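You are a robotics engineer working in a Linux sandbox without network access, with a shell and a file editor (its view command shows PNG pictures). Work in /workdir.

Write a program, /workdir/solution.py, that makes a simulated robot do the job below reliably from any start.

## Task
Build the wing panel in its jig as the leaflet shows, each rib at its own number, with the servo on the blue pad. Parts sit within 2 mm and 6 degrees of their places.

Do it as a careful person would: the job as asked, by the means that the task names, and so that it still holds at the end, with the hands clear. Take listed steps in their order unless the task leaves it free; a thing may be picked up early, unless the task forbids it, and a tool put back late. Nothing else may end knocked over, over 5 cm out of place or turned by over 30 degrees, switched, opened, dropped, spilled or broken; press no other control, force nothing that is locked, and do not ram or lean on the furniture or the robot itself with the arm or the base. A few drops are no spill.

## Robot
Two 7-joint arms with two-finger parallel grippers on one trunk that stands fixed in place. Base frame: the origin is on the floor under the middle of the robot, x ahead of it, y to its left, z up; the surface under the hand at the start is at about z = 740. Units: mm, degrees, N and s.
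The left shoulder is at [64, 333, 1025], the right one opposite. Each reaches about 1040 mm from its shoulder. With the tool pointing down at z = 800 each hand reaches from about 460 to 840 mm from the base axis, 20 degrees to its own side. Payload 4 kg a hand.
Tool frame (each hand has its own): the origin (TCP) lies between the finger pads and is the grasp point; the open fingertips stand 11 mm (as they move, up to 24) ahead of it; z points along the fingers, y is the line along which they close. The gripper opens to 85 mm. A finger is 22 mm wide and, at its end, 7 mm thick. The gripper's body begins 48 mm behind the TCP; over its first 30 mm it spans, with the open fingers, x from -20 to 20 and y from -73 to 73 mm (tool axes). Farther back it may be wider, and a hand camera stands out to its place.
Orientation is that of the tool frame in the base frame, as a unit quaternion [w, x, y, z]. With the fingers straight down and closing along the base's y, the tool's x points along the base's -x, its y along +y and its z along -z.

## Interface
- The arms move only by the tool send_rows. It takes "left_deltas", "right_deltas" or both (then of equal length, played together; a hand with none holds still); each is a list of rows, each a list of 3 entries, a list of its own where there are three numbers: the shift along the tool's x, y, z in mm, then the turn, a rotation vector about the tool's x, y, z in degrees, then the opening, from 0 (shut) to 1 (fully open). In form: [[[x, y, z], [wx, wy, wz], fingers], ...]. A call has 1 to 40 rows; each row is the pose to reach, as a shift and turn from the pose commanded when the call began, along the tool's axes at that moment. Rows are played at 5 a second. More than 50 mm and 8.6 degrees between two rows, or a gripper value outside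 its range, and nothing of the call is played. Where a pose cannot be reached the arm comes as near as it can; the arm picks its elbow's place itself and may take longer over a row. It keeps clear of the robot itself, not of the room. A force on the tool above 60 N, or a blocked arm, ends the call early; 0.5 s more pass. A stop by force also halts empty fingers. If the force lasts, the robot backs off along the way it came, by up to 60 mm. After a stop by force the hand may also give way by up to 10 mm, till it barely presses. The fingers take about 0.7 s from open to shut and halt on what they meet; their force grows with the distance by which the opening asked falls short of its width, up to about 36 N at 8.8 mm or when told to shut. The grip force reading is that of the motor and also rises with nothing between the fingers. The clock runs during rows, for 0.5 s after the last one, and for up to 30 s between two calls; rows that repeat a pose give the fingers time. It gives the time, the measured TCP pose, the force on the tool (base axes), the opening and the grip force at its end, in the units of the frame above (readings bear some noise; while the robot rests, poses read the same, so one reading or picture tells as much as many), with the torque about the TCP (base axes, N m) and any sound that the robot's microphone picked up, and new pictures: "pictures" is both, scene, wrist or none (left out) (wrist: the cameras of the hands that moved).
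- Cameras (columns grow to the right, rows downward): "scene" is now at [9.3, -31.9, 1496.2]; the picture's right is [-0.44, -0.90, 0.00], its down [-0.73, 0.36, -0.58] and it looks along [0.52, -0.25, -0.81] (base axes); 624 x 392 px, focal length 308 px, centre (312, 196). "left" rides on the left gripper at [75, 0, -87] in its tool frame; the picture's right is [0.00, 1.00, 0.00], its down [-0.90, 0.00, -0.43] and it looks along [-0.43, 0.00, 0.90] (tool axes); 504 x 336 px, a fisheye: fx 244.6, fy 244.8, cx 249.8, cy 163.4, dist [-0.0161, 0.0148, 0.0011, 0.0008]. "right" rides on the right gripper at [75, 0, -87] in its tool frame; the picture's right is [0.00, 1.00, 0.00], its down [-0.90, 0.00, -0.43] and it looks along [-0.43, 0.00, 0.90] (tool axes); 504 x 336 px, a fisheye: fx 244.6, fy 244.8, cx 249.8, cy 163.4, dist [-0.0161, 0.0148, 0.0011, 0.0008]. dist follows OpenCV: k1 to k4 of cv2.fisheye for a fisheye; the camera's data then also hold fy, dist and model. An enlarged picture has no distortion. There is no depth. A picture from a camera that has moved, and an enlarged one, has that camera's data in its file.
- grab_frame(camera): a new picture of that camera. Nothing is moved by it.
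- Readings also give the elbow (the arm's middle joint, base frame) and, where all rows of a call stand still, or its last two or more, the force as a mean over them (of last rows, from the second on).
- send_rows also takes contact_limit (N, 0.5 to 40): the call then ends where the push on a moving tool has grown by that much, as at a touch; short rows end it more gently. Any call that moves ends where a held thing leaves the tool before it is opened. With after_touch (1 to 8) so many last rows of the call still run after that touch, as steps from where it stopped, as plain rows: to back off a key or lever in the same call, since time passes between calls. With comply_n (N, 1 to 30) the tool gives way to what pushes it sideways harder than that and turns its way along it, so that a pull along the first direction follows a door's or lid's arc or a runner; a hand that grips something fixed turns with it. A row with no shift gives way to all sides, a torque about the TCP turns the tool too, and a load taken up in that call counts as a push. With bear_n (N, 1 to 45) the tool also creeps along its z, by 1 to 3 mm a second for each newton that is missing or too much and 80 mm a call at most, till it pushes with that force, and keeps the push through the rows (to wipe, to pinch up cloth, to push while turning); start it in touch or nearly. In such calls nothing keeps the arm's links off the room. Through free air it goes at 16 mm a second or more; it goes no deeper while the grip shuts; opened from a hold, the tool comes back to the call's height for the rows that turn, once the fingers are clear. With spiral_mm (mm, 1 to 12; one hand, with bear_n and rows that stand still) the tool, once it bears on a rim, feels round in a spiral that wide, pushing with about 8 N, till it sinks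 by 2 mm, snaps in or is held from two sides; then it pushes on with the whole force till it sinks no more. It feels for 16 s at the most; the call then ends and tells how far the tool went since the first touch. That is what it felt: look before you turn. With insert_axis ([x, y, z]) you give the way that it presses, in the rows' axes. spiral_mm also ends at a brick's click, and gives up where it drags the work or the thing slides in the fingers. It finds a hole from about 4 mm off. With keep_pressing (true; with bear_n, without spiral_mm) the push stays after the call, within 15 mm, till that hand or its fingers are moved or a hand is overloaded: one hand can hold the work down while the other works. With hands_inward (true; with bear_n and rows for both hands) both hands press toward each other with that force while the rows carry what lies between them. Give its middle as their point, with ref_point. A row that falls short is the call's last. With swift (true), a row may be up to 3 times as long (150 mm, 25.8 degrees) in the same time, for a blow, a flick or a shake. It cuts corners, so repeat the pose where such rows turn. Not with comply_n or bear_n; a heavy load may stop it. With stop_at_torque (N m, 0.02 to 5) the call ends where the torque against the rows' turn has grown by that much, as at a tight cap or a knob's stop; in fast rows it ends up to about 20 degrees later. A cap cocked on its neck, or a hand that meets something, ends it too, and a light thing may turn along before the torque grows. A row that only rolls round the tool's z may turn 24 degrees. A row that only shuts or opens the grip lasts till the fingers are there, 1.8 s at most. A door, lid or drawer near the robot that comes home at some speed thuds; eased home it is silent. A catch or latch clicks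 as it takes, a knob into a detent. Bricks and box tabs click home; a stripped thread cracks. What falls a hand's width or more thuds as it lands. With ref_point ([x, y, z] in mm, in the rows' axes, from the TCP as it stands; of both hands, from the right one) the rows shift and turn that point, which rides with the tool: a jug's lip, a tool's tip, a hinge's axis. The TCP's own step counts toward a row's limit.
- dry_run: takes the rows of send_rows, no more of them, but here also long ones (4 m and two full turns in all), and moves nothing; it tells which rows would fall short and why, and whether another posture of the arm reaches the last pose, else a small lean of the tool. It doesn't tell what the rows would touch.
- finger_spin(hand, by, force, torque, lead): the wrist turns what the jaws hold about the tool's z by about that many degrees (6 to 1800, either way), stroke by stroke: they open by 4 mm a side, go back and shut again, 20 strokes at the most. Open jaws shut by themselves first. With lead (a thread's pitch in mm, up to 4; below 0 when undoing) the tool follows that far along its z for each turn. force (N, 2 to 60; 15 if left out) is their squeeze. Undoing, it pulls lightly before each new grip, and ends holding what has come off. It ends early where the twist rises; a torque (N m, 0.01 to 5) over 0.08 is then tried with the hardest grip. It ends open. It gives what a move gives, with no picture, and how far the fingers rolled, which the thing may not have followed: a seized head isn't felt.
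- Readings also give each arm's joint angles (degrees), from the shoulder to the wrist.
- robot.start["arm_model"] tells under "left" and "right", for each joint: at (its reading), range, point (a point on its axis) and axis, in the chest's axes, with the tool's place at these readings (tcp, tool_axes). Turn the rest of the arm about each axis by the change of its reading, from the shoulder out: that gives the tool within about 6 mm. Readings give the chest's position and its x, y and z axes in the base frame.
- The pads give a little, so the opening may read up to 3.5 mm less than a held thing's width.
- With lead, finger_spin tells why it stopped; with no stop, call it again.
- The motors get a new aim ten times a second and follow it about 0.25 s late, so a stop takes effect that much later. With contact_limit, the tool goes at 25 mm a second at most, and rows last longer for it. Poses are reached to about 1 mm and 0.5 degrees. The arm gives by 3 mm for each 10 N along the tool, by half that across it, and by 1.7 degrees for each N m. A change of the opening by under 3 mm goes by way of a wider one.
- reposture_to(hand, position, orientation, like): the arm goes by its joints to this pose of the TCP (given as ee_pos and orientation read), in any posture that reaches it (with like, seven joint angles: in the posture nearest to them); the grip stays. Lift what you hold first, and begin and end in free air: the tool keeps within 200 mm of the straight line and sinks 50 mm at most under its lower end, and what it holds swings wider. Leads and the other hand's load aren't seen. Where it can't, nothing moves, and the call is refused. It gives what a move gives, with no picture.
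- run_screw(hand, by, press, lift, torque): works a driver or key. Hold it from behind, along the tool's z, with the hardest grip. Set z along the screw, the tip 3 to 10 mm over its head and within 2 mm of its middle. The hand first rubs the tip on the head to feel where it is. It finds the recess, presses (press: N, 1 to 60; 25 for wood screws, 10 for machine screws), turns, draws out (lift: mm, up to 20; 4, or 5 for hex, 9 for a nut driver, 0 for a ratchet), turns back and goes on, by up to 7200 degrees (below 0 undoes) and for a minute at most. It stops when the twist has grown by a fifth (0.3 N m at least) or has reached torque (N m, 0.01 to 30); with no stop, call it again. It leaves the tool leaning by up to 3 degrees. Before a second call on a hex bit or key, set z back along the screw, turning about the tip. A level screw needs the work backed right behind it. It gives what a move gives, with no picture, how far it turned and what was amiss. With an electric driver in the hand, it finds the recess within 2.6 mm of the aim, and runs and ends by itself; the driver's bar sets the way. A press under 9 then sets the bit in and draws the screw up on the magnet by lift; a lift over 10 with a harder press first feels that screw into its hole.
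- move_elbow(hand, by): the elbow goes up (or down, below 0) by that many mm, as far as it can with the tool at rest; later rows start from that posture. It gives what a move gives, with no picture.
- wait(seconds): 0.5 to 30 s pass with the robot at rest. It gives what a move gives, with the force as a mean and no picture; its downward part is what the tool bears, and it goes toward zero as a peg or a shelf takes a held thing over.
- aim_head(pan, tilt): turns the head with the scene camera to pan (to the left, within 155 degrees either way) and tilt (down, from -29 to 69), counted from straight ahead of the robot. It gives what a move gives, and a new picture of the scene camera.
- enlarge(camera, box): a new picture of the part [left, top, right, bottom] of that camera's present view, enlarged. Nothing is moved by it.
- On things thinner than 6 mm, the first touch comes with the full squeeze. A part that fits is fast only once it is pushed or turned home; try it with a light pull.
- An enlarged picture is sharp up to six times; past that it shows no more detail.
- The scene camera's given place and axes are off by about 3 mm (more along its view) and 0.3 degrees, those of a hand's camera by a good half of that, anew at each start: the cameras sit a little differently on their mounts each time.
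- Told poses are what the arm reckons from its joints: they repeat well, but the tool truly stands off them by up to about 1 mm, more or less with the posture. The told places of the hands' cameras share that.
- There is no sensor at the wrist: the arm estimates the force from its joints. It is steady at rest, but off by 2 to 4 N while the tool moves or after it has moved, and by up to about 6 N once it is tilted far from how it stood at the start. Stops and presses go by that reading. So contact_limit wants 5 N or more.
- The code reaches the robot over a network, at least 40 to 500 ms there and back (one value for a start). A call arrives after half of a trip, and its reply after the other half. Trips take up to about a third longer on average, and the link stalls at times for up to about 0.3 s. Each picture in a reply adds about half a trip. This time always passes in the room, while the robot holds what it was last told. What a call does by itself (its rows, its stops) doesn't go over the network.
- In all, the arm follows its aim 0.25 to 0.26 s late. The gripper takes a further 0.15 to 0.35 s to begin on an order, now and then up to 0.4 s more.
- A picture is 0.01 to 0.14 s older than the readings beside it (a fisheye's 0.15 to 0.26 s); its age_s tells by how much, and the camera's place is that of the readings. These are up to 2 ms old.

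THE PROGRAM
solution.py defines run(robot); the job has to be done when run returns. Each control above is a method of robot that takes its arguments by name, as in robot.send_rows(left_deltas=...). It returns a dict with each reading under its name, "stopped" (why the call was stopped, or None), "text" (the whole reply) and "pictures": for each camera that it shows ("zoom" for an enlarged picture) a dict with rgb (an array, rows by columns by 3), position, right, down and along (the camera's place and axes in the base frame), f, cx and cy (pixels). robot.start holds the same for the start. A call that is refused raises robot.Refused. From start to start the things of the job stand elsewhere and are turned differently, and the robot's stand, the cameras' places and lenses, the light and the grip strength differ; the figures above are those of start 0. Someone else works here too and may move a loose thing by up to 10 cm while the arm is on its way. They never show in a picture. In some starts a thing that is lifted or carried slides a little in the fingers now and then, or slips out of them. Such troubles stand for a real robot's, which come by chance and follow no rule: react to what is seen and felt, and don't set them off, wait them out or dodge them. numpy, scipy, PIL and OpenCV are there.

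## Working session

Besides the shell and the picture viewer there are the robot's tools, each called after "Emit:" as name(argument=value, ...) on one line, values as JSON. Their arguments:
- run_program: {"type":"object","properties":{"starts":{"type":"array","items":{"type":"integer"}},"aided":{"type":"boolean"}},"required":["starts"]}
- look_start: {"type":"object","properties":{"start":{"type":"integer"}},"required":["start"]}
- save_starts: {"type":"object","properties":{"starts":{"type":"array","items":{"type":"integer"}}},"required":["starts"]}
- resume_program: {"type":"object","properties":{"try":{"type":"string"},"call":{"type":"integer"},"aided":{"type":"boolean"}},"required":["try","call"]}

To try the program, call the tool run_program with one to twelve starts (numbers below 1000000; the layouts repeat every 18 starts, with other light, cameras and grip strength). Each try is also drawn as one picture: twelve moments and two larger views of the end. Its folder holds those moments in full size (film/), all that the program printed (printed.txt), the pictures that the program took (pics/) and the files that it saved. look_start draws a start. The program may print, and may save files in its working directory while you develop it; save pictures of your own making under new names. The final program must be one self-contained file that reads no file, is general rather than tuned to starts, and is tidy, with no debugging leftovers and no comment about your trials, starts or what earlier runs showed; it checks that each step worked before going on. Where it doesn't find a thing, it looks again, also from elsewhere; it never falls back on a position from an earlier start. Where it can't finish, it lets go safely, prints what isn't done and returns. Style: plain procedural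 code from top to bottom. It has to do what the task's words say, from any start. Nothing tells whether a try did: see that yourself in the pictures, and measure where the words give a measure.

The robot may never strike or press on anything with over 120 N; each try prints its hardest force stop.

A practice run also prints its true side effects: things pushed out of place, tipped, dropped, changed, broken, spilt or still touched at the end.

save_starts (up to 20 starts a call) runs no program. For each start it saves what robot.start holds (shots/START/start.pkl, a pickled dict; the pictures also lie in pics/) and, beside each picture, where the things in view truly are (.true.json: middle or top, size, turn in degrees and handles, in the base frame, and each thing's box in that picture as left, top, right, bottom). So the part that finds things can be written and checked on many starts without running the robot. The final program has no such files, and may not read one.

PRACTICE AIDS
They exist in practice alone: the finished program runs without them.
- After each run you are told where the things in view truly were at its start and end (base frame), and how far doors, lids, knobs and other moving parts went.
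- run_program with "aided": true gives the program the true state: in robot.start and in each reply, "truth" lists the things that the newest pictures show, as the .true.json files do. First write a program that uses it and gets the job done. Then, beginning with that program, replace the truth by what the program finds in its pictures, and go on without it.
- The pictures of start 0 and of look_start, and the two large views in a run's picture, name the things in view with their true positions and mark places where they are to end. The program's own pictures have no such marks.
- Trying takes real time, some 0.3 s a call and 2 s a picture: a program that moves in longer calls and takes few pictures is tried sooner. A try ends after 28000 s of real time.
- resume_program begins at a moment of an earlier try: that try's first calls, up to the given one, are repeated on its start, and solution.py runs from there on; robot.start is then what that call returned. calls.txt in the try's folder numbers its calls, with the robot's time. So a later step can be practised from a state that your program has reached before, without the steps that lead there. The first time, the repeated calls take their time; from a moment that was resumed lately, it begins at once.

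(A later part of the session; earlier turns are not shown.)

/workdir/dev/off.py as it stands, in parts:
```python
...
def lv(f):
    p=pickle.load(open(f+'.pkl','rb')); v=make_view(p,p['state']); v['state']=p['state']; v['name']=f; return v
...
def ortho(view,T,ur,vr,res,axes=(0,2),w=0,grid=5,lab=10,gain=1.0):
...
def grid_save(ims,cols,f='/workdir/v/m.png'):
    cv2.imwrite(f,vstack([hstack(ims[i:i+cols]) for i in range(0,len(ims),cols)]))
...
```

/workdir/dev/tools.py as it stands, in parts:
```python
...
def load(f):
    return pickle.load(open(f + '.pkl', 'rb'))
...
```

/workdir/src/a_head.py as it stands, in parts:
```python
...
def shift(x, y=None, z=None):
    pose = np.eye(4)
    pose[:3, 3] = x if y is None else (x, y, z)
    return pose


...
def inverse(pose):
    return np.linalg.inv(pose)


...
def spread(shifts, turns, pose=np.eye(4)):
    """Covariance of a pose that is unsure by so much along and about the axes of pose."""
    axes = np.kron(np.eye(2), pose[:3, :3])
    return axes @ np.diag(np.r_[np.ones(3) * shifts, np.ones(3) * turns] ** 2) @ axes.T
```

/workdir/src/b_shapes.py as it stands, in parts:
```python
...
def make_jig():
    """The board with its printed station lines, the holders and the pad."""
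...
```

View /workdir/v/m.png

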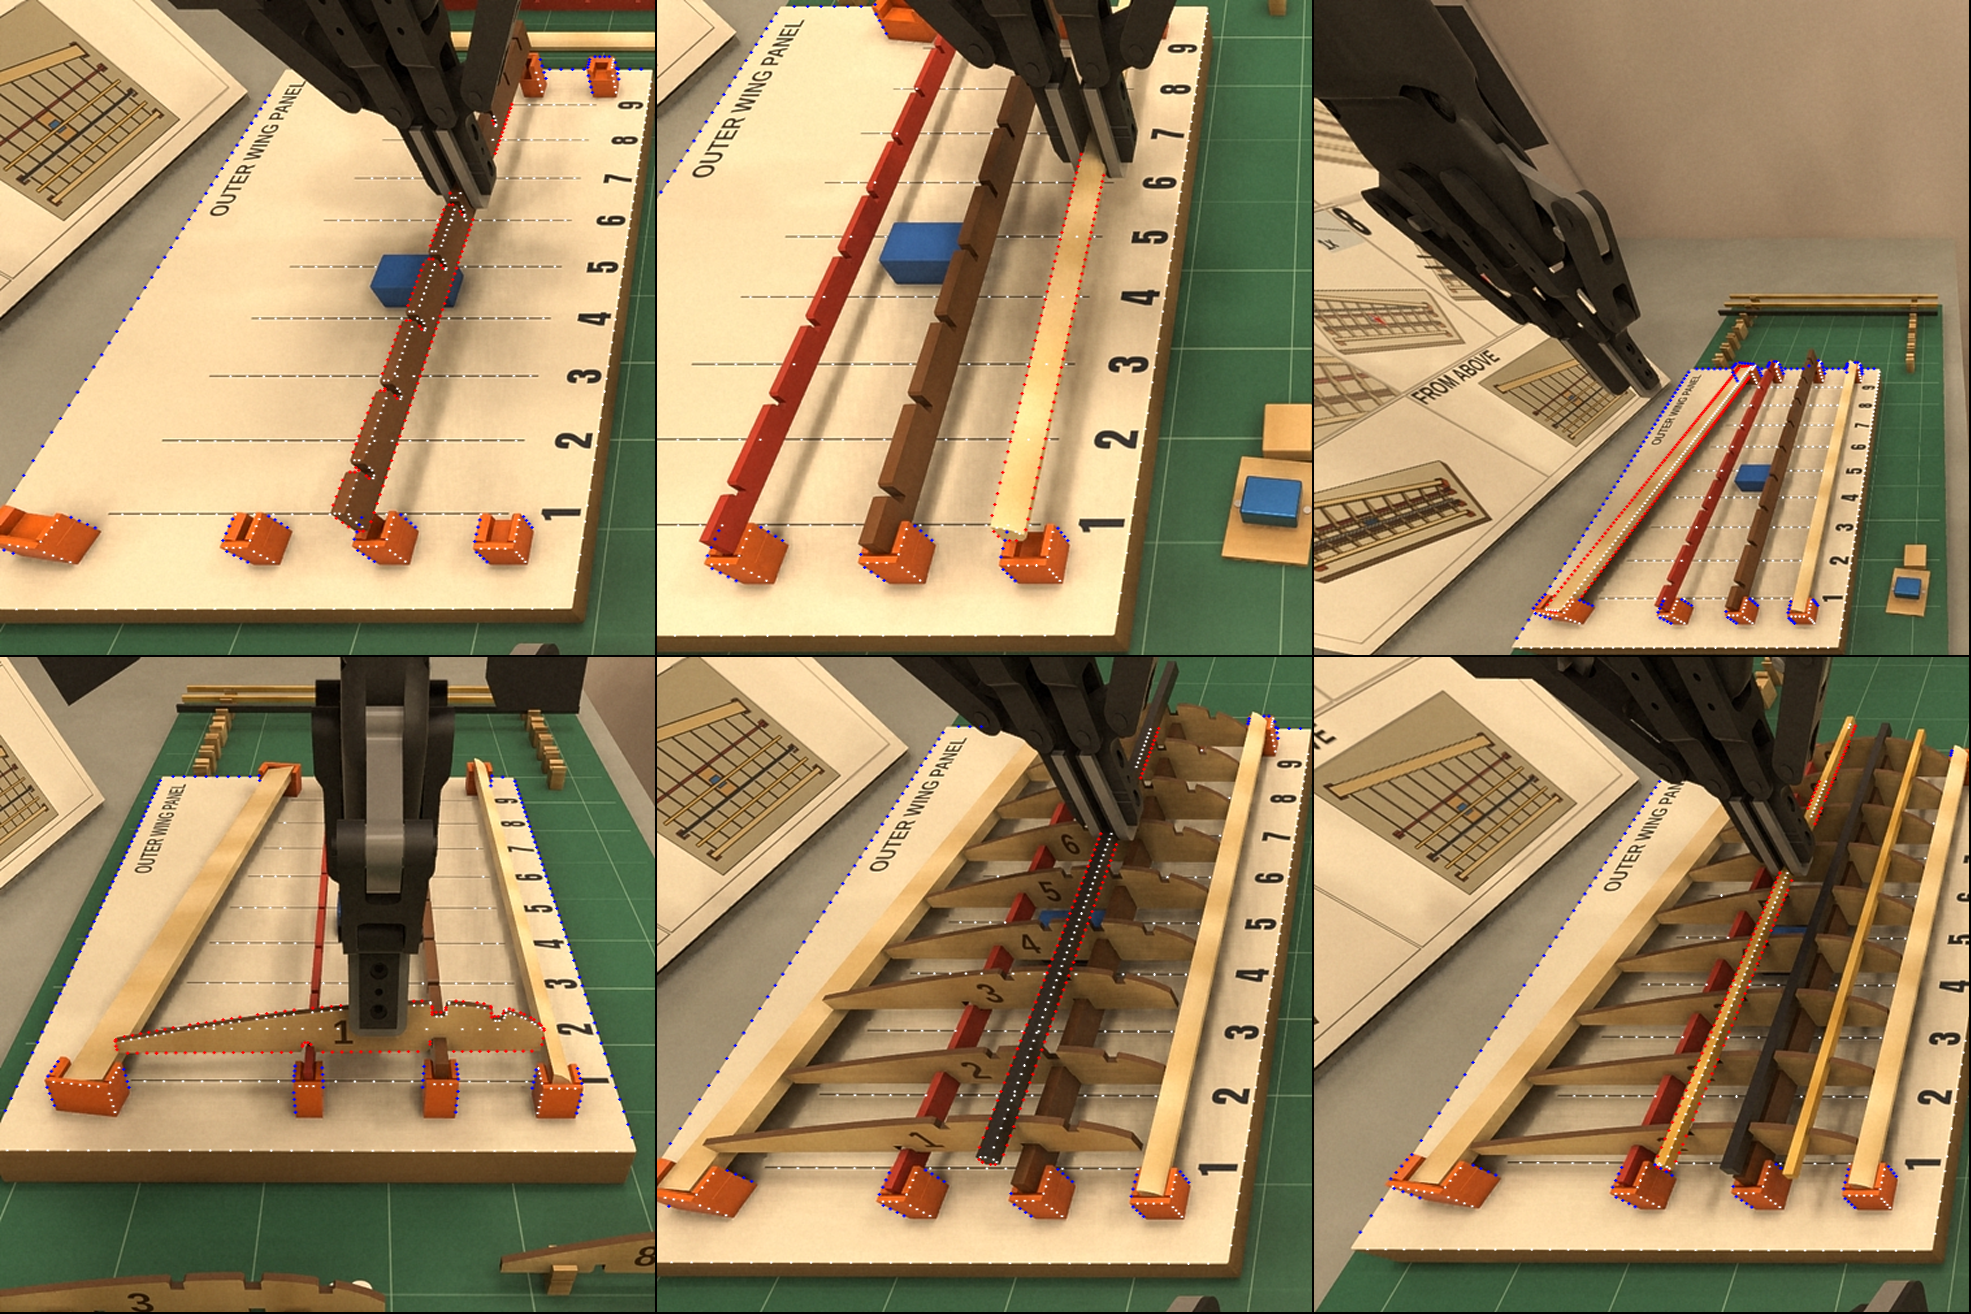

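```bash
cd /workdir; df -h /workdir | tail -1; du -sh runs; python3 - <<'E'
import pickle, numpy as np
for k in range(0,18):
    s=pickle.load(open(f'shots/{k}/start.pkl','rb'))
    print(k,s['left_ee_pos'],s['right_ee_pos'],s['left_joint angles'][6],s['right_joint angles'][6],s['chest position'],s['head pan, tilt'],s['arm_model']['right']['point'][1])
E
cat > /tmp/t5.py <<'E'
exec(open('/workdir/dev/off.py').read())
jig=make_jig(); jig['pose']=shift(520,-380,767)
R='runs/010_start3/'
def loc(v,others=()):
    r=fit(jig,jig['pose'],spread(2.5,.3),[v],others,v['pose'][:3,3]); v['pose']=jig['pose']@inverse(r['pose'])@v['pose']; return v
a=loc(lv(R+'end1')); b=loc(lv(R+'end2'))
v=lv(R+'rib9_pre'); v['pose']=shift(-2,-2,-3.6)@v['pose']
w=lv(R+'rib4_pre'); w['pose']=shift(-2,-2,-3.6)@w['pose']
u=lv(R+'st1_pre'); u['pose']=shift(-2,-2,-3.6)@u['pose']
grid_save([ortho(v,jig['pose']@shift(0,0,-5),(-170,30),(225,425),3,(0,1),grid=10,lab=20),ortho(w,jig['pose']@shift(0,0,-5),(0,200),(225,425),3,(0,1),grid=10,lab=20),
 ortho(b,jig['pose']@shift(0,0,-3),(-170,210),(-450,-200),2.2,(0,1),grid=10,lab=20)],3)
E
python3 /tmp/t5.py
```

```text
/dev/vda        252G  2.2G   79G   3% /
630M	runs
0 [373.1, -47.5, 1059.1] [436.6, -450.0, 1076.1] 130.8 -147.9 [0.1, -0.0, 1024.8] [-26.0, 54.4] [62.2, -334.9, 0.0]
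1 [539.4, -64.5, 1066.8] [430.7, -495.5, 1065.4] 136.9 -142.6 [0.2, -0.0, 1024.8] [-26.3, 53.6] [61.1, -335.3, 0.0]
2 [453.7, -76.9, 1042.2] [457.4, -537.5, 1094.7] 137.6 -138.5 [0.1, 0.0, 1024.8] [-32.7, 57.0] [60.1, -335.4, 0.0]
3 [538.5, -75.6, 1009.6] [533.5, -552.3, 991.8] 134.8 -136.5 [-0.0, 0.2, 1024.8] [-30.6, 52.3] [59.8, -335.4, 0.0]
4 [534.8, -97.0, 995.1] [395.3, -512.8, 1006.9] 133.1 -141.9 [0.1, 0.1, 1024.7] [-26.6, 56.8] [59.9, -335.4, 0.0]
5 [374.6, -34.9, 1002.3] [467.5, -562.7, 1075.0] 123.1 -135.7 [0.2, 0.1, 1024.7] [-28.9, 52.4] [59.6, -335.4, 0.0]
6 [376.4, -2.6, 1013.7] [406.8, -557.6, 1098.8] 131.1 -139.7 [-0.1, -0.0, 1024.7] [-25.1, 51.4] [58.8, -335.2, 0.0]
7 [375.5, -7.1, 1043.2] [350.1, -501.0, 1065.5] 125.5 -147.0 [0.1, 0.1, 1024.8] [-22.3, 56.8] [59.2, -335.3, 0.0]
8 [541.0, -49.9, 1065.4] [457.7, -597.3, 1029.9] 139.4 -135.1 [-0.0, -0.1, 1024.8] [-22.4, 51.2] [58.6, -335.2, 0.0]
9 [375.2, -26.9, 1037.3] [401.7, -428.0, 1090.9] 133.5 -153.7 [-0.1, -0.0, 1024.8] [-27.1, 54.9] [63.3, -334.2, 0.0]
10 [540.6, -54.2, 1066.3] [460.4, -591.9, 1017.7] 142.5 -136.6 [0.1, -0.2, 1024.8] [-23.7, 54.2] [58.5, -335.2, 0.0]
11 [376.1, -8.0, 1088.2] [386.1, -478.4, 990.2] 126.7 -147.9 [0.2, 0.0, 1024.7] [-29.0, 58.6] [60.2, -335.4, 0.0]
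12 [452.5, -81.2, 1099.3] [396.6, -464.7, 1096.6] 135.1 -149.6 [-0.0, 0.0, 1024.9] [-34.4, 58.2] [62.0, -335.0, 0.0]
13 [375.2, -29.2, 1024.0] [405.5, -598.3, 1059.3] 132.5 -136.9 [-0.1, -0.1, 1024.8] [-29.6, 53.1] [57.7, -334.8, 0.0]
14 [376.2, -5.4, 1048.9] [429.4, -498.4, 1099.0] 132.0 -143.2 [-0.0, -0.1, 1024.9] [-22.7, 58.8] [61.0, -335.3, 0.0]
15 [519.0, 450.5, 993.2] [397.7, -515.8, 1099.2] -141.3 -144.8 [-0.0, -0.1, 1024.8] [-23.1, 51.9] [59.7, -335.4, 0.0]
16 [375.2, -28.0, 1055.9] [362.6, -504.6, 1090.9] 123.1 -146.3 [0.0, -0.0, 1024.7] [-22.9, 54.4] [59.8, -335.4, 0.0]
17 [376.6, -8.4, 995.0] [347.5, -531.4, 1022.2] 125.8 -140.5 [0.1, 0.1, 1024.6] [-24.0, 54.2] [58.7, -335.2, 0.0]
```

View /workdir/v/m.png

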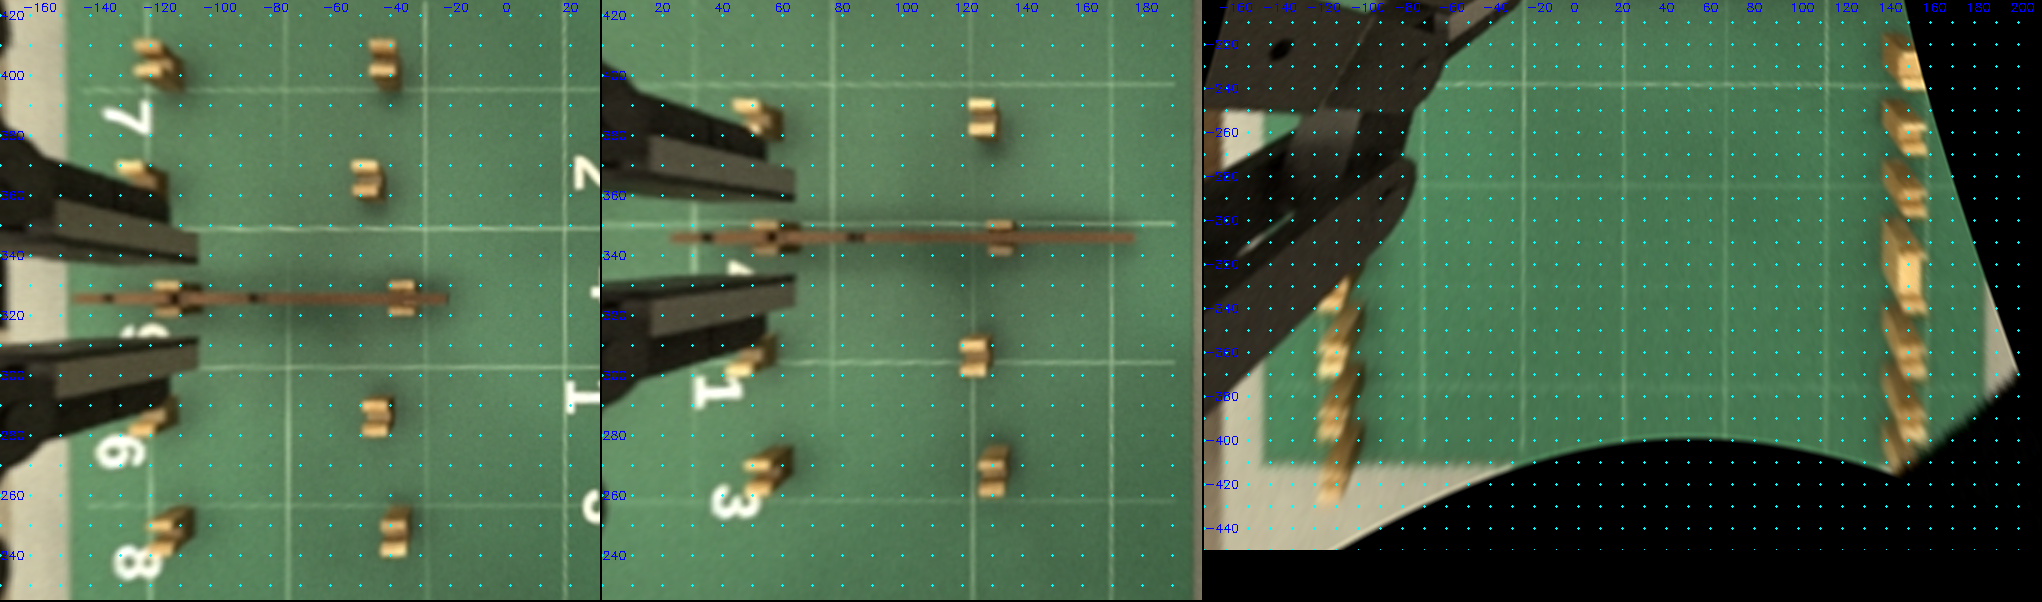

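```bash
cd /workdir; ls; ls src dev runs; cat src/a_head.py src/b_shapes.py
```

```text
dev
pics
runs
shots
solution.py
src
start0
v
dev:
ba.pkl
ba.py
lib0.py
mont.py
off.py
t_mech.py
tools.py

runs:
002_start0
003_start0
004_start0
005_start0
006_start0
007_start0
007_start10
007_start13
007_start15
007_start2
007_start3
008_start3
009_start3
010_start3

src:
a_head.py
b_shapes.py
c_fit.py
d_hand.py
"""Builds the wing panel in its jig.

The right hand fetches and sets the parts; the left hand's camera watches from the side.
Every pose is measured by fitting the edges of a model of the thing to the pictures.
Poses are 4 x 4 matrices in the base frame; lengths are in mm and angles in degrees.
"""
import cv2
import numpy as np
from scipy.ndimage import gaussian_filter1d
from scipy.optimize import least_squares
from scipy.spatial.transform import Rotation

RANDOM = np.random.default_rng(0)
UP = np.array([0.0, 0.0, 1.0])


# ---------------------------------------------------------------- poses

def shift(x, y=None, z=None):
    pose = np.eye(4)
    pose[:3, 3] = x if y is None else (x, y, z)
    return pose


def spin(vector):
    pose = np.eye(4)
    pose[:3, :3] = Rotation.from_rotvec(np.array(vector, float), degrees=True).as_matrix()
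    return pose


def roll(angle):
    return spin([angle, 0, 0])


def pitch(angle):
    return spin([0, angle, 0])


def yaw(angle):
    return spin([0, 0, angle])


def inverse(pose):
    return np.linalg.inv(pose)


def apply(pose, points):
    return np.asarray(points, float) @ pose[:3, :3].T + pose[:3, 3]


def turn_of(pose):
    return Rotation.from_matrix(pose[:3, :3]).as_rotvec(degrees=True)


def nudge(step, pivot):
    """The motion that turns about pivot by step[3:] and then shifts by step[:3]."""
    return shift(pivot + step[:3]) @ spin(step[3:]) @ shift(-pivot)


def length(vectors):
    return np.linalg.norm(vectors, axis=-1)


def unit(vectors):
    return vectors / (length(vectors)[..., None] + 1e-12)


def spread(shifts, turns, pose=np.eye(4)):
    """Covariance of a pose that is unsure by so much along and about the axes of pose."""
    axes = np.kron(np.eye(2), pose[:3, :3])
    return axes @ np.diag(np.r_[np.ones(3) * shifts, np.ones(3) * turns] ** 2) @ axes.T


# ---------------------------------------------------------------- shapes

def prism(outline, axis, low, high, pose=np.eye(4)):
    """A solid: an outline in two of the axes, drawn out from low to high along the third."""
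    outline = np.array(outline, np.float32)
    if cv2.contourArea(outline, True) < 0:
        outline = outline[::-1]
    corner = outline.min(0)
    size = np.ceil(np.ptp(outline, axis=0) * 4).astype(int) + 1
    filled = np.zeros(size[::-1], np.uint8)
    cv2.fillPoly(filled, [np.round((outline - corner) * 4).astype(np.int32)], 1)
    return dict(outline=outline.astype(float), axis=axis, pose=pose, filled=filled,
                low=np.insert(corner, axis, low), high=np.insert(outline.max(0), axis, high))


def block(x, y, z, pose=np.eye(4)):
    """A solid box between the pairs of limits x, y and z."""
    low, high = np.sort([x, y, z], axis=1).T.astype(float)
    outline = np.array([[low[0], low[1]], [high[0], low[1]], [high[0], high[1]], [low[0], high[1]]])
    return dict(outline=outline, axis=2, pose=pose, filled=None, low=low, high=high)


def edge_points(solid, spacing):
    """Rows of point, way along the edge and the normals of the two faces that meet there."""
    axis, outline = solid['axis'], solid['outline']
    ends = solid['low'][axis], solid['high'][axis]
    sides = np.roll(outline, -1, 0) - outline
    normals = np.insert(unit(sides[:, ::-1] * [1, -1]), axis, 0, 1)
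    edges = []
    for i, (corner, side) in enumerate(zip(outline, sides)):
        for end, sign in zip(ends, (-1, 1)):
            edges.append((np.insert(corner, axis, end), np.insert(side, axis, 0),
                          normals[i], sign * np.eye(3)[axis]))
        if normals[i - 1] @ np.insert(side, axis, 0) < 0:
            edges.append((np.insert(corner, axis, ends[0]), (ends[1] - ends[0]) * np.eye(3)[axis],
                          normals[i - 1], normals[i]))
    rows = []
    for start, way, first, second in edges:
        count = max(2, round(length(way) / spacing)) if length(way) > 2.4 else 0
        rows += [[start + way * (i + 1) / (count + 1), way / (count + 1), first, second] for i in range(count)]
    rows = np.array(rows) @ solid['pose'][:3, :3].T
    rows[:, 0] += solid['pose'][:3, 3]
    return rows


def within(solid, points):
    """Whether points, given in the solid's own axes, lie inside its outline."""
    if solid['filled'] is None:
        return np.ones(points.shape[:-1], bool)
    cells = np.round(np.delete(points - solid['low'], solid['axis'], -1) * 4).astype(int)
    cells = np.clip(cells, 0, np.array(solid['filled'].shape[::-1]) - 1)
    return solid['filled'][cells[..., 1], cells[..., 0]] > 0


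def core_points(solid):
    """Points along the middle of a solid."""
    size = solid['high'] - solid['low']
    counts = np.maximum(1, np.round(size / 5)).astype(int)
    steps = [low + (np.arange(n) + 0.5) * extent / n for low, extent, n in zip(solid['low'], size, counts)]
    points = np.stack(np.meshgrid(*steps), -1).reshape(-1, 3)
    inner = [within(solid, points + offset) for offset in np.r_[np.eye(3), -np.eye(3)]]
    return apply(solid['pose'], points[np.all(inner, 0)])


def body(name, solids, spacing=4.0, **more):
    edges = np.concatenate([edge_points(solid, spacing) for solid in solids])
    size = np.ptp(edges[:, 0], axis=0)
    return dict(name=name, solids=solids, edges=edges, size=size, pose=None, **more)


def notch(middle, width, rim, floor, chamfer=0.8):
    """The outline of a notch with a lead-in, from left to right."""
    lead = rim + np.sign(floor - rim) * min(2.0, abs(floor - rim) / 2)
    half = [(-width / 2 - chamfer, rim), (-width / 2, lead), (-width / 2, floor)]
    return [(middle + x, z) for x, z in half + [(-x, z) for x, z in half[::-1]]]


# ---------------------------------------------------------------- the kit, as drawn
# Jig axes: the origin is on the board where station 5 crosses the dark comb; x runs along
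# the ribs towards their tails and y towards station 1. A part's origin is the middle of
# its bounding box, with x along it and z up as it sits in the jig.

SPAN = 344.0
STATIONS = 152.0 - 38.0 * np.arange(9)
SEAT, MAT, TABLE = 10.0, -18.0, -27.0
NOSE = -42.0
RED_LINE, LEADING_LINE, TRAILING_LINE = 52.0, -46.45, 113.85
SWEEP = np.degrees(np.arctan2(6, 38))
PAD = shift(26.5, 19, 12)
STAND = shift(-130, 100, MAT)
RIB_RACK = {3: (102, 265), 1: (102, 305), 4: (102, 345), 2: (102, 385),
            8: (-82, 245), 6: (-82, 285), 9: (-82, 325), 5: (-82, 365), 7: (-82, 405)}
END_FOR_END = [np.eye(4), yaw(180)]
ANY_SIDE_UP = [turn @ roll(angle) for turn in END_FOR_END for angle in (0, 90, 180, 270)]


def make_part(name, kind, colour, solids, place, rack, alike=(np.eye(4),)):
    """place and rack are the poses of the middle of the part's underside, in jig axes."""
    part = body(name, solids, kind=kind, colour=colour, alike=alike)
    part['core'] = np.concatenate([core_points(solid) for solid in solids])
    half = shift(0, 0, part['size'][2] / 2)
    part.update(place=place @ half, rack=rack @ half, done=False)
    return part


def make_strip(name, kind, colour, section, line, floor, rack_y, alike=(np.eye(4),), sweep=0.0):
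    section = np.array(section, float)
    solid = prism(section - (section.min(0) + section.max(0)) / 2, 0, -SPAN / 2, SPAN / 2)
    return make_part(name, kind, colour, [solid], shift(line, 0, floor) @ yaw(90 - sweep),
                     shift(20, rack_y, -6), alike)


def make_square(name, colour, side, line, floor, rack_y):
    section = [(0, 0), (side, 0), (side, side), (0, side)]
    return make_strip(name, 'top', colour, section, line, floor, rack_y, ANY_SIDE_UP)


def make_comb(name, colour, width, height, depth, line, rack_y):
    top = [point for y in STATIONS[::-1] for point in notch(y, 3.6, height, height - depth)]
    outline = [(-SPAN / 2, 0), (-SPAN / 2, height)] + top + [(SPAN / 2, height), (SPAN / 2, 0)]
    solid = prism(np.array(outline) - [0, height / 2], 1, -width / 2, width / 2)
    return make_part(name, 'comb', colour, [solid], shift(line, 0, SEAT) @ yaw(90),
                     shift(20, rack_y, -6), END_FOR_END)


def make_rib(number):
    chord = 176.0 - 6 * number
    top = [(0, 9), (3, 11.6), (7, 14.2), (11.5, 16.2), (16.2, 17.8), (17, 14), (21.4, 14), (22.2, 19.1), (30, 20.5)]
    top += notch(42, 5.5, 21, 16) + [(55, 20.8)] + notch(66, 4.5, 20.2, 16)
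    tail = [(62 + t * (chord - 62), 20.4 - 15.4 * t ** 1.47) for t in (0.3, 0.5, 0.75, 1)] + [(chord, 0)]
    bottom = [(0, 0)] + notch(42, 5.5, 0, 6) + notch(94, 3.5, 0, 4.5)
    solid = prism(np.array(top + tail + bottom[::-1]) - [chord / 2, 10.5], 1, -1.5, 1.5)
    return make_part(f'rib {number}', 'rib', 'ply', [solid], shift(NOSE + chord / 2, STATIONS[number - 1], SEAT),
                     shift(*RIB_RACK[number], -10))


def make_servo():
    solids = [block((-23, 23), (-16.5, 16.5), (-6, -4)), block((-7.5, 7.5), (-11, 11), (-4, 6))]
    return make_part('servo', 'servo', 'blue', solids, PAD, STAND @ shift(0, 0, 8), END_FOR_END)


def make_steps():
    """The parts, grouped and ordered as in the leaflet."""
    leading = [(-4, 0), (2.5, 0), (4, 3.5), (2, 7), (-4, 9)]
    trailing = [(-9, 0), (9, 0), (9, 5), (-9, 2)]
    return [
        [make_comb('dark comb', 'walnut', 5, 13, 7, 0, -263), make_comb('red comb', 'red', 3, 9, 4.5, RED_LINE, -292)],
        [make_strip('leading edge', 'edge', 'balsa', leading, LEADING_LINE, SEAT, -232),
         make_strip('trailing edge', 'edge', 'balsa', trailing, TRAILING_LINE, SEAT, -328, sweep=SWEEP)],
        [make_rib(number) for number in (1, 2, 3, 4, 5)],
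        [make_rib(number) for number in (6, 7, 8, 9)],
        [make_servo()],
        [make_square('carbon spar', 'carbon', 5, 0, SEAT + 16, -364)],
        [make_square('front stringer', 'spruce', 4, NOSE + 19.2, SEAT + 14, -393),
         make_square('rear stringer', 'spruce', 4, NOSE + 66, SEAT + 16, -422)]]


def make_jig():
    """The board with its printed station lines, the holders and the pad."""
    board = body('board', [block((-74.6, 174.6), (-194.5, 194.5), (MAT, 0))], spacing=8)
    rim = board['edges'][board['edges'][:, 0, 2] > -0.1]
    lines = [[(x, y, 0), (3, 0, 0), UP, UP] for y in STATIONS for x in np.arange(-38, 101 + y * 6 / 38, 8)]
    holders, corners = [], []
    for line, width, top, sweep in ((LEADING_LINE, 8, 15, 0), (0, 5, 17, 0), (RED_LINE, 3, 16, 0),
                                    (TRAILING_LINE, 18, 15, SWEEP)):
        for end in (0, 180):
            pose = shift(line, 0, 0) @ yaw(end - sweep)
            outer, inner = width / 2 + 3.7, width / 2 + 1.2
            holders += [block((-outer, outer), (160, 175.7), (0, SEAT), pose),
                        block((-outer, outer), (173.2, 175.7), (SEAT, top), pose),
                        block((inner, outer), (160, 173.2), (SEAT, top), pose),
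                        block((-inner, -outer), (160, 173.2), (SEAT, top), pose)]
            edges = edge_points(block((-outer, outer), (160, 175.7), (0, top), pose), 4)
            x, y, z = apply(inverse(pose), edges[:, 0]).T
            corners.append(edges[(z > 0.1) & ((y > 160.1) | (np.abs(x) > outer - 0.1))])
    jig = body('jig', holders + [block((-18, 18), (-12, 12), (-PAD[2, 3], 0), PAD)])
    jig.update(solids=board['solids'] + jig['solids'], posts=jig['edges'][:, 0],
               edges=np.concatenate([rim, np.array(lines, float)] + corners))
    return jig
```

```bash
cd /workdir; cat src/c_fit.py src/d_hand.py; cat dev/off.py
```

```text
# ---------------------------------------------------------------- pictures and edge fitting

def project(view, points):
    local = (points - view['pose'][:3, 3]) @ view['pose'][:3, :3]
    radius = length(local[..., :2]) + 1e-9
    if view['dist'] is None:
        scale = 1 / np.maximum(local[..., 2], 1e-3)
    else:
        angle = np.arctan2(radius, local[..., 2])
        scale = angle * np.polyval(np.r_[view['dist'][::-1], 1], angle ** 2) / radius
    return view['centre'] + view['focal'] * local[..., :2] * scale[..., None]


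def in_picture(view, pixels, border=3):
    size = np.array(view['image'].shape[1::-1])
    inside = np.all((pixels > border) & (pixels < size - border), -1)
    return inside if view['dist'] is None else inside & (length(pixels - view['centre']) < 245)


def sample(image, pixels):
    grid = (pixels - 0.5).astype(np.float32).reshape(len(pixels), -1, 2)
    values = cv2.remap(image, grid, None, cv2.INTER_LINEAR, borderMode=cv2.BORDER_REPLICATE)
    return values.reshape(pixels.shape[:-1] + image.shape[2:])


def hidden(eye, points, things, margin=0.0):
    """Whether a solid of the things, grown by margin, stands between the eye and each point."""
    covered = np.zeros(len(points), bool)
    for thing in things:
        for solid in thing['solids']:
            back = inverse(thing['pose'] @ solid['pose'])
            start = apply(back, eye)
            ways = apply(back, points) - start + 1e-9
            cuts = (np.array([solid['low'] - margin, solid['high'] + margin])[:, None] - start) / ways
            enter = np.maximum(cuts.min(0).max(1), 0)
            leave = np.minimum(cuts.max(0).min(1), 1 - (0.3 + margin) / length(ways))
            hit = np.nonzero((leave > enter) & ~covered)[0]
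            depths = enter[hit, None] + (leave - enter)[hit, None] * np.linspace(0, 1, 6)
            covered[hit] = within(solid, start + depths[..., None] * ways[hit, None]).any(1)
    return covered


def visible_edges(view, thing, pose, others):
    """The edge points of the thing that show in the view."""
    edges = thing['edges'] @ pose[:3, :3].T
    edges[:, 0] += pose[:3, 3]
    eye = view['pose'][:3, 3]
    sight = unit(eye - edges[:, 0])
    facing = np.einsum('nij,nj->ni', edges[:, 2:], sight)
    bend = np.sum(edges[:, 2] * edges[:, 3], 1)
    outline = (facing.max(1) > 0) & (facing.min(1) <= 0)
    crease = (facing.min(1) > 0.1) & (bend < 0.5)
    end_on = np.abs(np.sum(unit(edges[:, 1]) * sight, 1)) > 0.97
    keep = (outline | crease | (bend > 0.99999)) & ~end_on & in_picture(view, project(view, edges[:, 0]))
    keep &= sight @ view['pose'][:3, 2] < -0.2
    edges, outline = edges[keep], outline[keep]
    lifted = edges[:, 0] + 0.4 * unit(edges[:, 2] + edges[:, 3])
    keep = ~hidden(eye, lifted, [dict(thing, pose=pose)]) & ~hidden(eye, lifted, view['hands'], 1.5)
    keep &= ~hidden(eye, lifted, others)
    return edges[keep], outline[keep]


def edge_evidence(view, thing, pose, others, pivot, doubt):
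    """For each visible edge point: how a pose step moves it across its edge in the picture,
    and the offsets and strengths of the picture's edges near it."""
    edges, outline = visible_edges(view, thing, pose, others)
    if len(edges) == 0:
        return np.zeros((0, 6)), np.zeros((0, 5)), np.zeros((0, 5)), np.zeros(0, bool), edges
    points = edges[:, 0]
    pixels = project(view, points)
    slopes = np.stack([project(view, points + 0.1 * axis) - pixels for axis in np.eye(3)], -1) * 10
    along = np.einsum('nij,nj->ni', slopes, edges[:, 1])
    across = unit(along[:, ::-1] * [1, -1])
    gain = np.einsum('ni,nij->nj', across, slopes)
    outward = np.where(np.sum(gain * (edges[:, 2] + edges[:, 3]), 1) < 0, -1, 1)[:, None]
    across, gain = across * outward, gain * outward
    rates = np.c_[gain, np.radians(np.cross(points - pivot, gain))]
    reach = np.clip(2.5 * np.sqrt(np.sum(rates @ doubt * rates, 1)) + 2, 4, 30)
    offsets = np.arange(-reach.max() - 2, reach.max() + 2, 0.5)
    taps = unit(along) * np.minimum(0.6 * length(along), 1.5)[:, None]
    line = pixels[:, None] + offsets[:, None] * across[:, None]
    colours = sum(sample(view['image'], line + tap * taps[:, None]) for tap in (-1, 0, 1)) / 3
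    level = gaussian_filter1d(colours.mean(2), 4, 1) + 25
    strength = length(gaussian_filter1d(colours, 1.3, 1, order=1)) / level
    printed = np.sum(edges[:, 2] * edges[:, 3], 1) > 0.99999
    strength[printed] = 12 * gaussian_filter1d(colours[printed].mean(2), 2.2, 1, order=2) / level[printed]
    before, at, after = strength[:, :-2], strength[:, 1:-1], strength[:, 2:]
    peaks = (at > before) & (at >= after) & (at > 0) & (np.abs(offsets[1:-1]) < reach[:, None])
    peaks &= in_picture(view, line[:, 1:-1], 2)
    weights = np.where(peaks, at ** 2 / (at ** 2 + 0.035 ** 2), 0)
    places = offsets[1:-1] + 0.25 * (before - after) / np.minimum(before - 2 * at + after, -1e-9)
    best = np.argsort(-weights, 1)[:, :5]
    weights = np.take_along_axis(weights, best, 1) * np.where(outline | printed, 1, 0.5)[:, None]
    return rates, np.take_along_axis(np.clip(places, -99, 99), best, 1), weights, outline | printed, edges


def best_step(rates, places, weights, doubt, centre, tries):
    """The pose step that lays the most edge points on edges, from many trial steps at once."""
    stiffness = np.linalg.inv(doubt)
    steps = RANDOM.multivariate_normal(centre, doubt, tries)
    steps[0] = 0
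    products = (rates[:, :, None] * rates[:, None, :]).reshape(-1, 36)
    for blur in (3.0, 2.4, 1.9, 1.5, 1.2, 1.0, 0.8, 0.7, 0.6, 0.6)[(0 if tries > 1 else 4):]:
        closeness = weights * np.exp(-0.5 * ((places - (steps @ rates.T)[..., None]) / blur) ** 2)
        total = closeness.sum(2)
        trust = total / (total + 0.25) / (blur ** 2 + 1)
        aims = (closeness * places).sum(2) / (total + 1e-9)
        normal = (trust @ products).reshape(-1, 6, 6) + stiffness
        steps = np.linalg.solve(normal, ((trust * aims) @ rates + stiffness @ centre)[..., None])[..., 0]
    matches = (weights * np.exp(-0.5 * ((places - (steps @ rates.T)[..., None]) / 0.9) ** 2)).max(2)
    best = np.argmax(matches.sum(1) - np.sum((steps - centre) @ stiffness * (steps - centre), 1))
    return steps[best], matches[best], np.linalg.inv(normal[best])


def fit(thing, guess, doubt, views, others, pivot=None, tries=60):
    """Fit the thing's edges to the views. Gives the pose, the share of its outline that was
    found and the covariance that is left."""
    pivot = guess[:3, 3] if pivot is None else pivot
    total, result = np.zeros(6), dict(pose=guess, share=0.0, count=0, doubt=doubt)
    for search in (doubt, doubt / 25):
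        found = [edge_evidence(view, thing, result['pose'], others, pivot + total[:3], search) for view in views]
        rates, places, weights, outline, edges = (np.concatenate(column) for column in zip(*found))
        if outline.sum() < 8:
            break
        step, matches, left = best_step(rates, places, weights, doubt, -total, tries if search is doubt else 1)
        result = dict(pose=nudge(step, pivot + total[:3]) @ result['pose'], share=matches[outline].mean(),
                      count=outline.sum(), doubt=left)
        total += step
    return result


# ---------------------------------------------------------------- the hands

def fingertip(gap):
    """How far the fingertips stand ahead of the TCP at this opening."""
    return np.interp(gap, [0, 10, 34, 60, 85], [24, 23.8, 22.5, 18.5, 11])


def gripper(pose, gap):
    """The gripper as boxes: pads, their backs, knuckles, links, the body and the camera."""
    tip, half = fingertip(gap), gap / 2
    solids = []
    for side in (-1, 1):
        solids += [block((-11, 11), (side * half, side * (half + 6.5)), (tip - 38, tip)),
                   block((-7, 7), (side * half, side * (half + 13.5)), (tip - 38, tip - 5)),
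                   block((-14, 14), (side * half, side * (half + 22)), (tip - 50, tip - 36)),
                   block((-18, 18), (side * half * 0.6, side * min(73, half + 46)), (-60, tip - 52))]
    solids += [block((-20, 20), (-73, 73), (-80, -48)), block((-57, 45), (-45, 45), (-300, -80)),
               block((62, 100), (-45, 45), (-120, -90))]
    return dict(pose=pose, solids=solids)


def told_pose(reply, hand):
    pose = shift(reply[hand + '_ee_pos'])
    pose[:3, :3] = Rotation.from_quat(np.roll(reply[hand + '_orientation'], -1)).as_matrix()
    return pose


def make_view(picture, reply):
    pose = shift(picture['position'])
    pose[:3, :3] = Rotation.from_matrix(np.c_[picture['right'], picture['down'], picture['along']]).as_matrix()
    fisheye = picture.get('model') == 'fisheye'
    return dict(image=picture['rgb'].astype(np.float32), pose=pose,
                dist=np.array(picture['dist']) if fisheye else None,
                focal=np.array([picture['f'], picture['fy'] if fisheye else picture['f']]),
                centre=np.array([picture['cx'], picture['cy']]),
                hands=[gripper(told_pose(reply, hand), reply[hand + '_finger_gap']) for hand in ('left', 'right')])

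import sys, glob, pickle, json, time
sys.path.insert(0,'/workdir/dev')
for f in sorted(glob.glob('/workdir/src/[a-y]_*.py')): exec(compile(open(f).read(), f, 'exec'))
from tools import hstack, vstack
np.set_printoptions(precision=2, suppress=True, linewidth=200)
def lv(f):
    p=pickle.load(open(f+'.pkl','rb')); v=make_view(p,p['state']); v['state']=p['state']; v['name']=f; return v
def draw(view, items, others=(), scale=2, crop=None):
    im=cv2.resize(view['image'][:,:,::-1].clip(0,255).astype(np.uint8),None,fx=scale,fy=scale,interpolation=cv2.INTER_CUBIC)
    for thing,pose,col in items:
        e,o=visible_edges(view,thing,pose,[t for t in others if t is not thing])
        for (u,v),k in zip(project(view,e[:,0])*scale-.5,o):
            cv2.circle(im,(int(u*16),int(v*16)),16 if k else 10,col if k else (255,255,255),-1,cv2.LINE_AA,4)
    if crop is not None: im=im[int(crop[1]*scale):int(crop[3]*scale),int(crop[0]*scale):int(crop[2]*scale)]
    return im
def draw_hands(view,scale=2):
    im=cv2.resize(view['image'][:,:,::-1].clip(0,255).astype(np.uint8),None,fx=scale,fy=scale,interpolation=cv2.INTER_CUBIC)
    im=np.clip(im*1.6,0,255).astype(np.uint8)
    for h in view['hands']:
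        for s in h['solids']:
            P=apply(h['pose'],edge_points(s,1.0)[:,0]); P=P[(P-view['pose'][:3,3])@view['pose'][:3,2]>5]
            for u,v in project(view,P)*scale:
                if 0<u<2000 and 0<v<2000: cv2.circle(im,(int(u),int(v)),1,(0,255,0),-1)
    return im
def ortho(view,T,ur,vr,res,axes=(0,2),w=0,grid=5,lab=10,gain=1.0):
    us=np.arange(ur[0],ur[1],1/res); vs=np.arange(vr[1],vr[0],-1/res)
    P=np.zeros((len(vs),len(us),3))+w; P[...,axes[0]]=us[None]; P[...,axes[1]]=vs[:,None]
    im=cv2.remap(view['image'],(project(view,apply(T,P))-.5).astype(np.float32),None,cv2.INTER_CUBIC)
    out=np.clip(im[:,:,::-1]*gain,0,255).astype(np.uint8).copy()
    if grid:
        for u in np.arange(np.ceil(ur[0]/grid)*grid,ur[1],grid):
            for v in np.arange(np.ceil(vr[0]/grid)*grid,vr[1],grid):
                cv2.drawMarker(out,(int(round((u-ur[0])*res)),int(round((vr[1]-v)*res))),(255,255,0),cv2.MARKER_CROSS,3,1)
        for u in np.arange(np.ceil(ur[0]/lab)*lab,ur[1],lab): cv2.putText(out,'%d'%u,(int((u-ur[0])*res)-8,11),0,.4,(255,0,0),1)
        for v in np.arange(np.ceil(vr[0]/lab)*lab,vr[1],lab): cv2.putText(out,'%d'%v,(0,int((vr[1]-v)*res)+4),0,.4,(255,0,0),1)
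    return out
def grid_save(ims,cols,f='/workdir/v/m.png'):
    cv2.imwrite(f,vstack([hstack(ims[i:i+cols]) for i in range(0,len(ims),cols)]))
def diff(A,B):
    D=inverse(B)@A; return np.r_[A[:3,3]-B[:3,3],B[:3,:3]@turn_of(D)]
```

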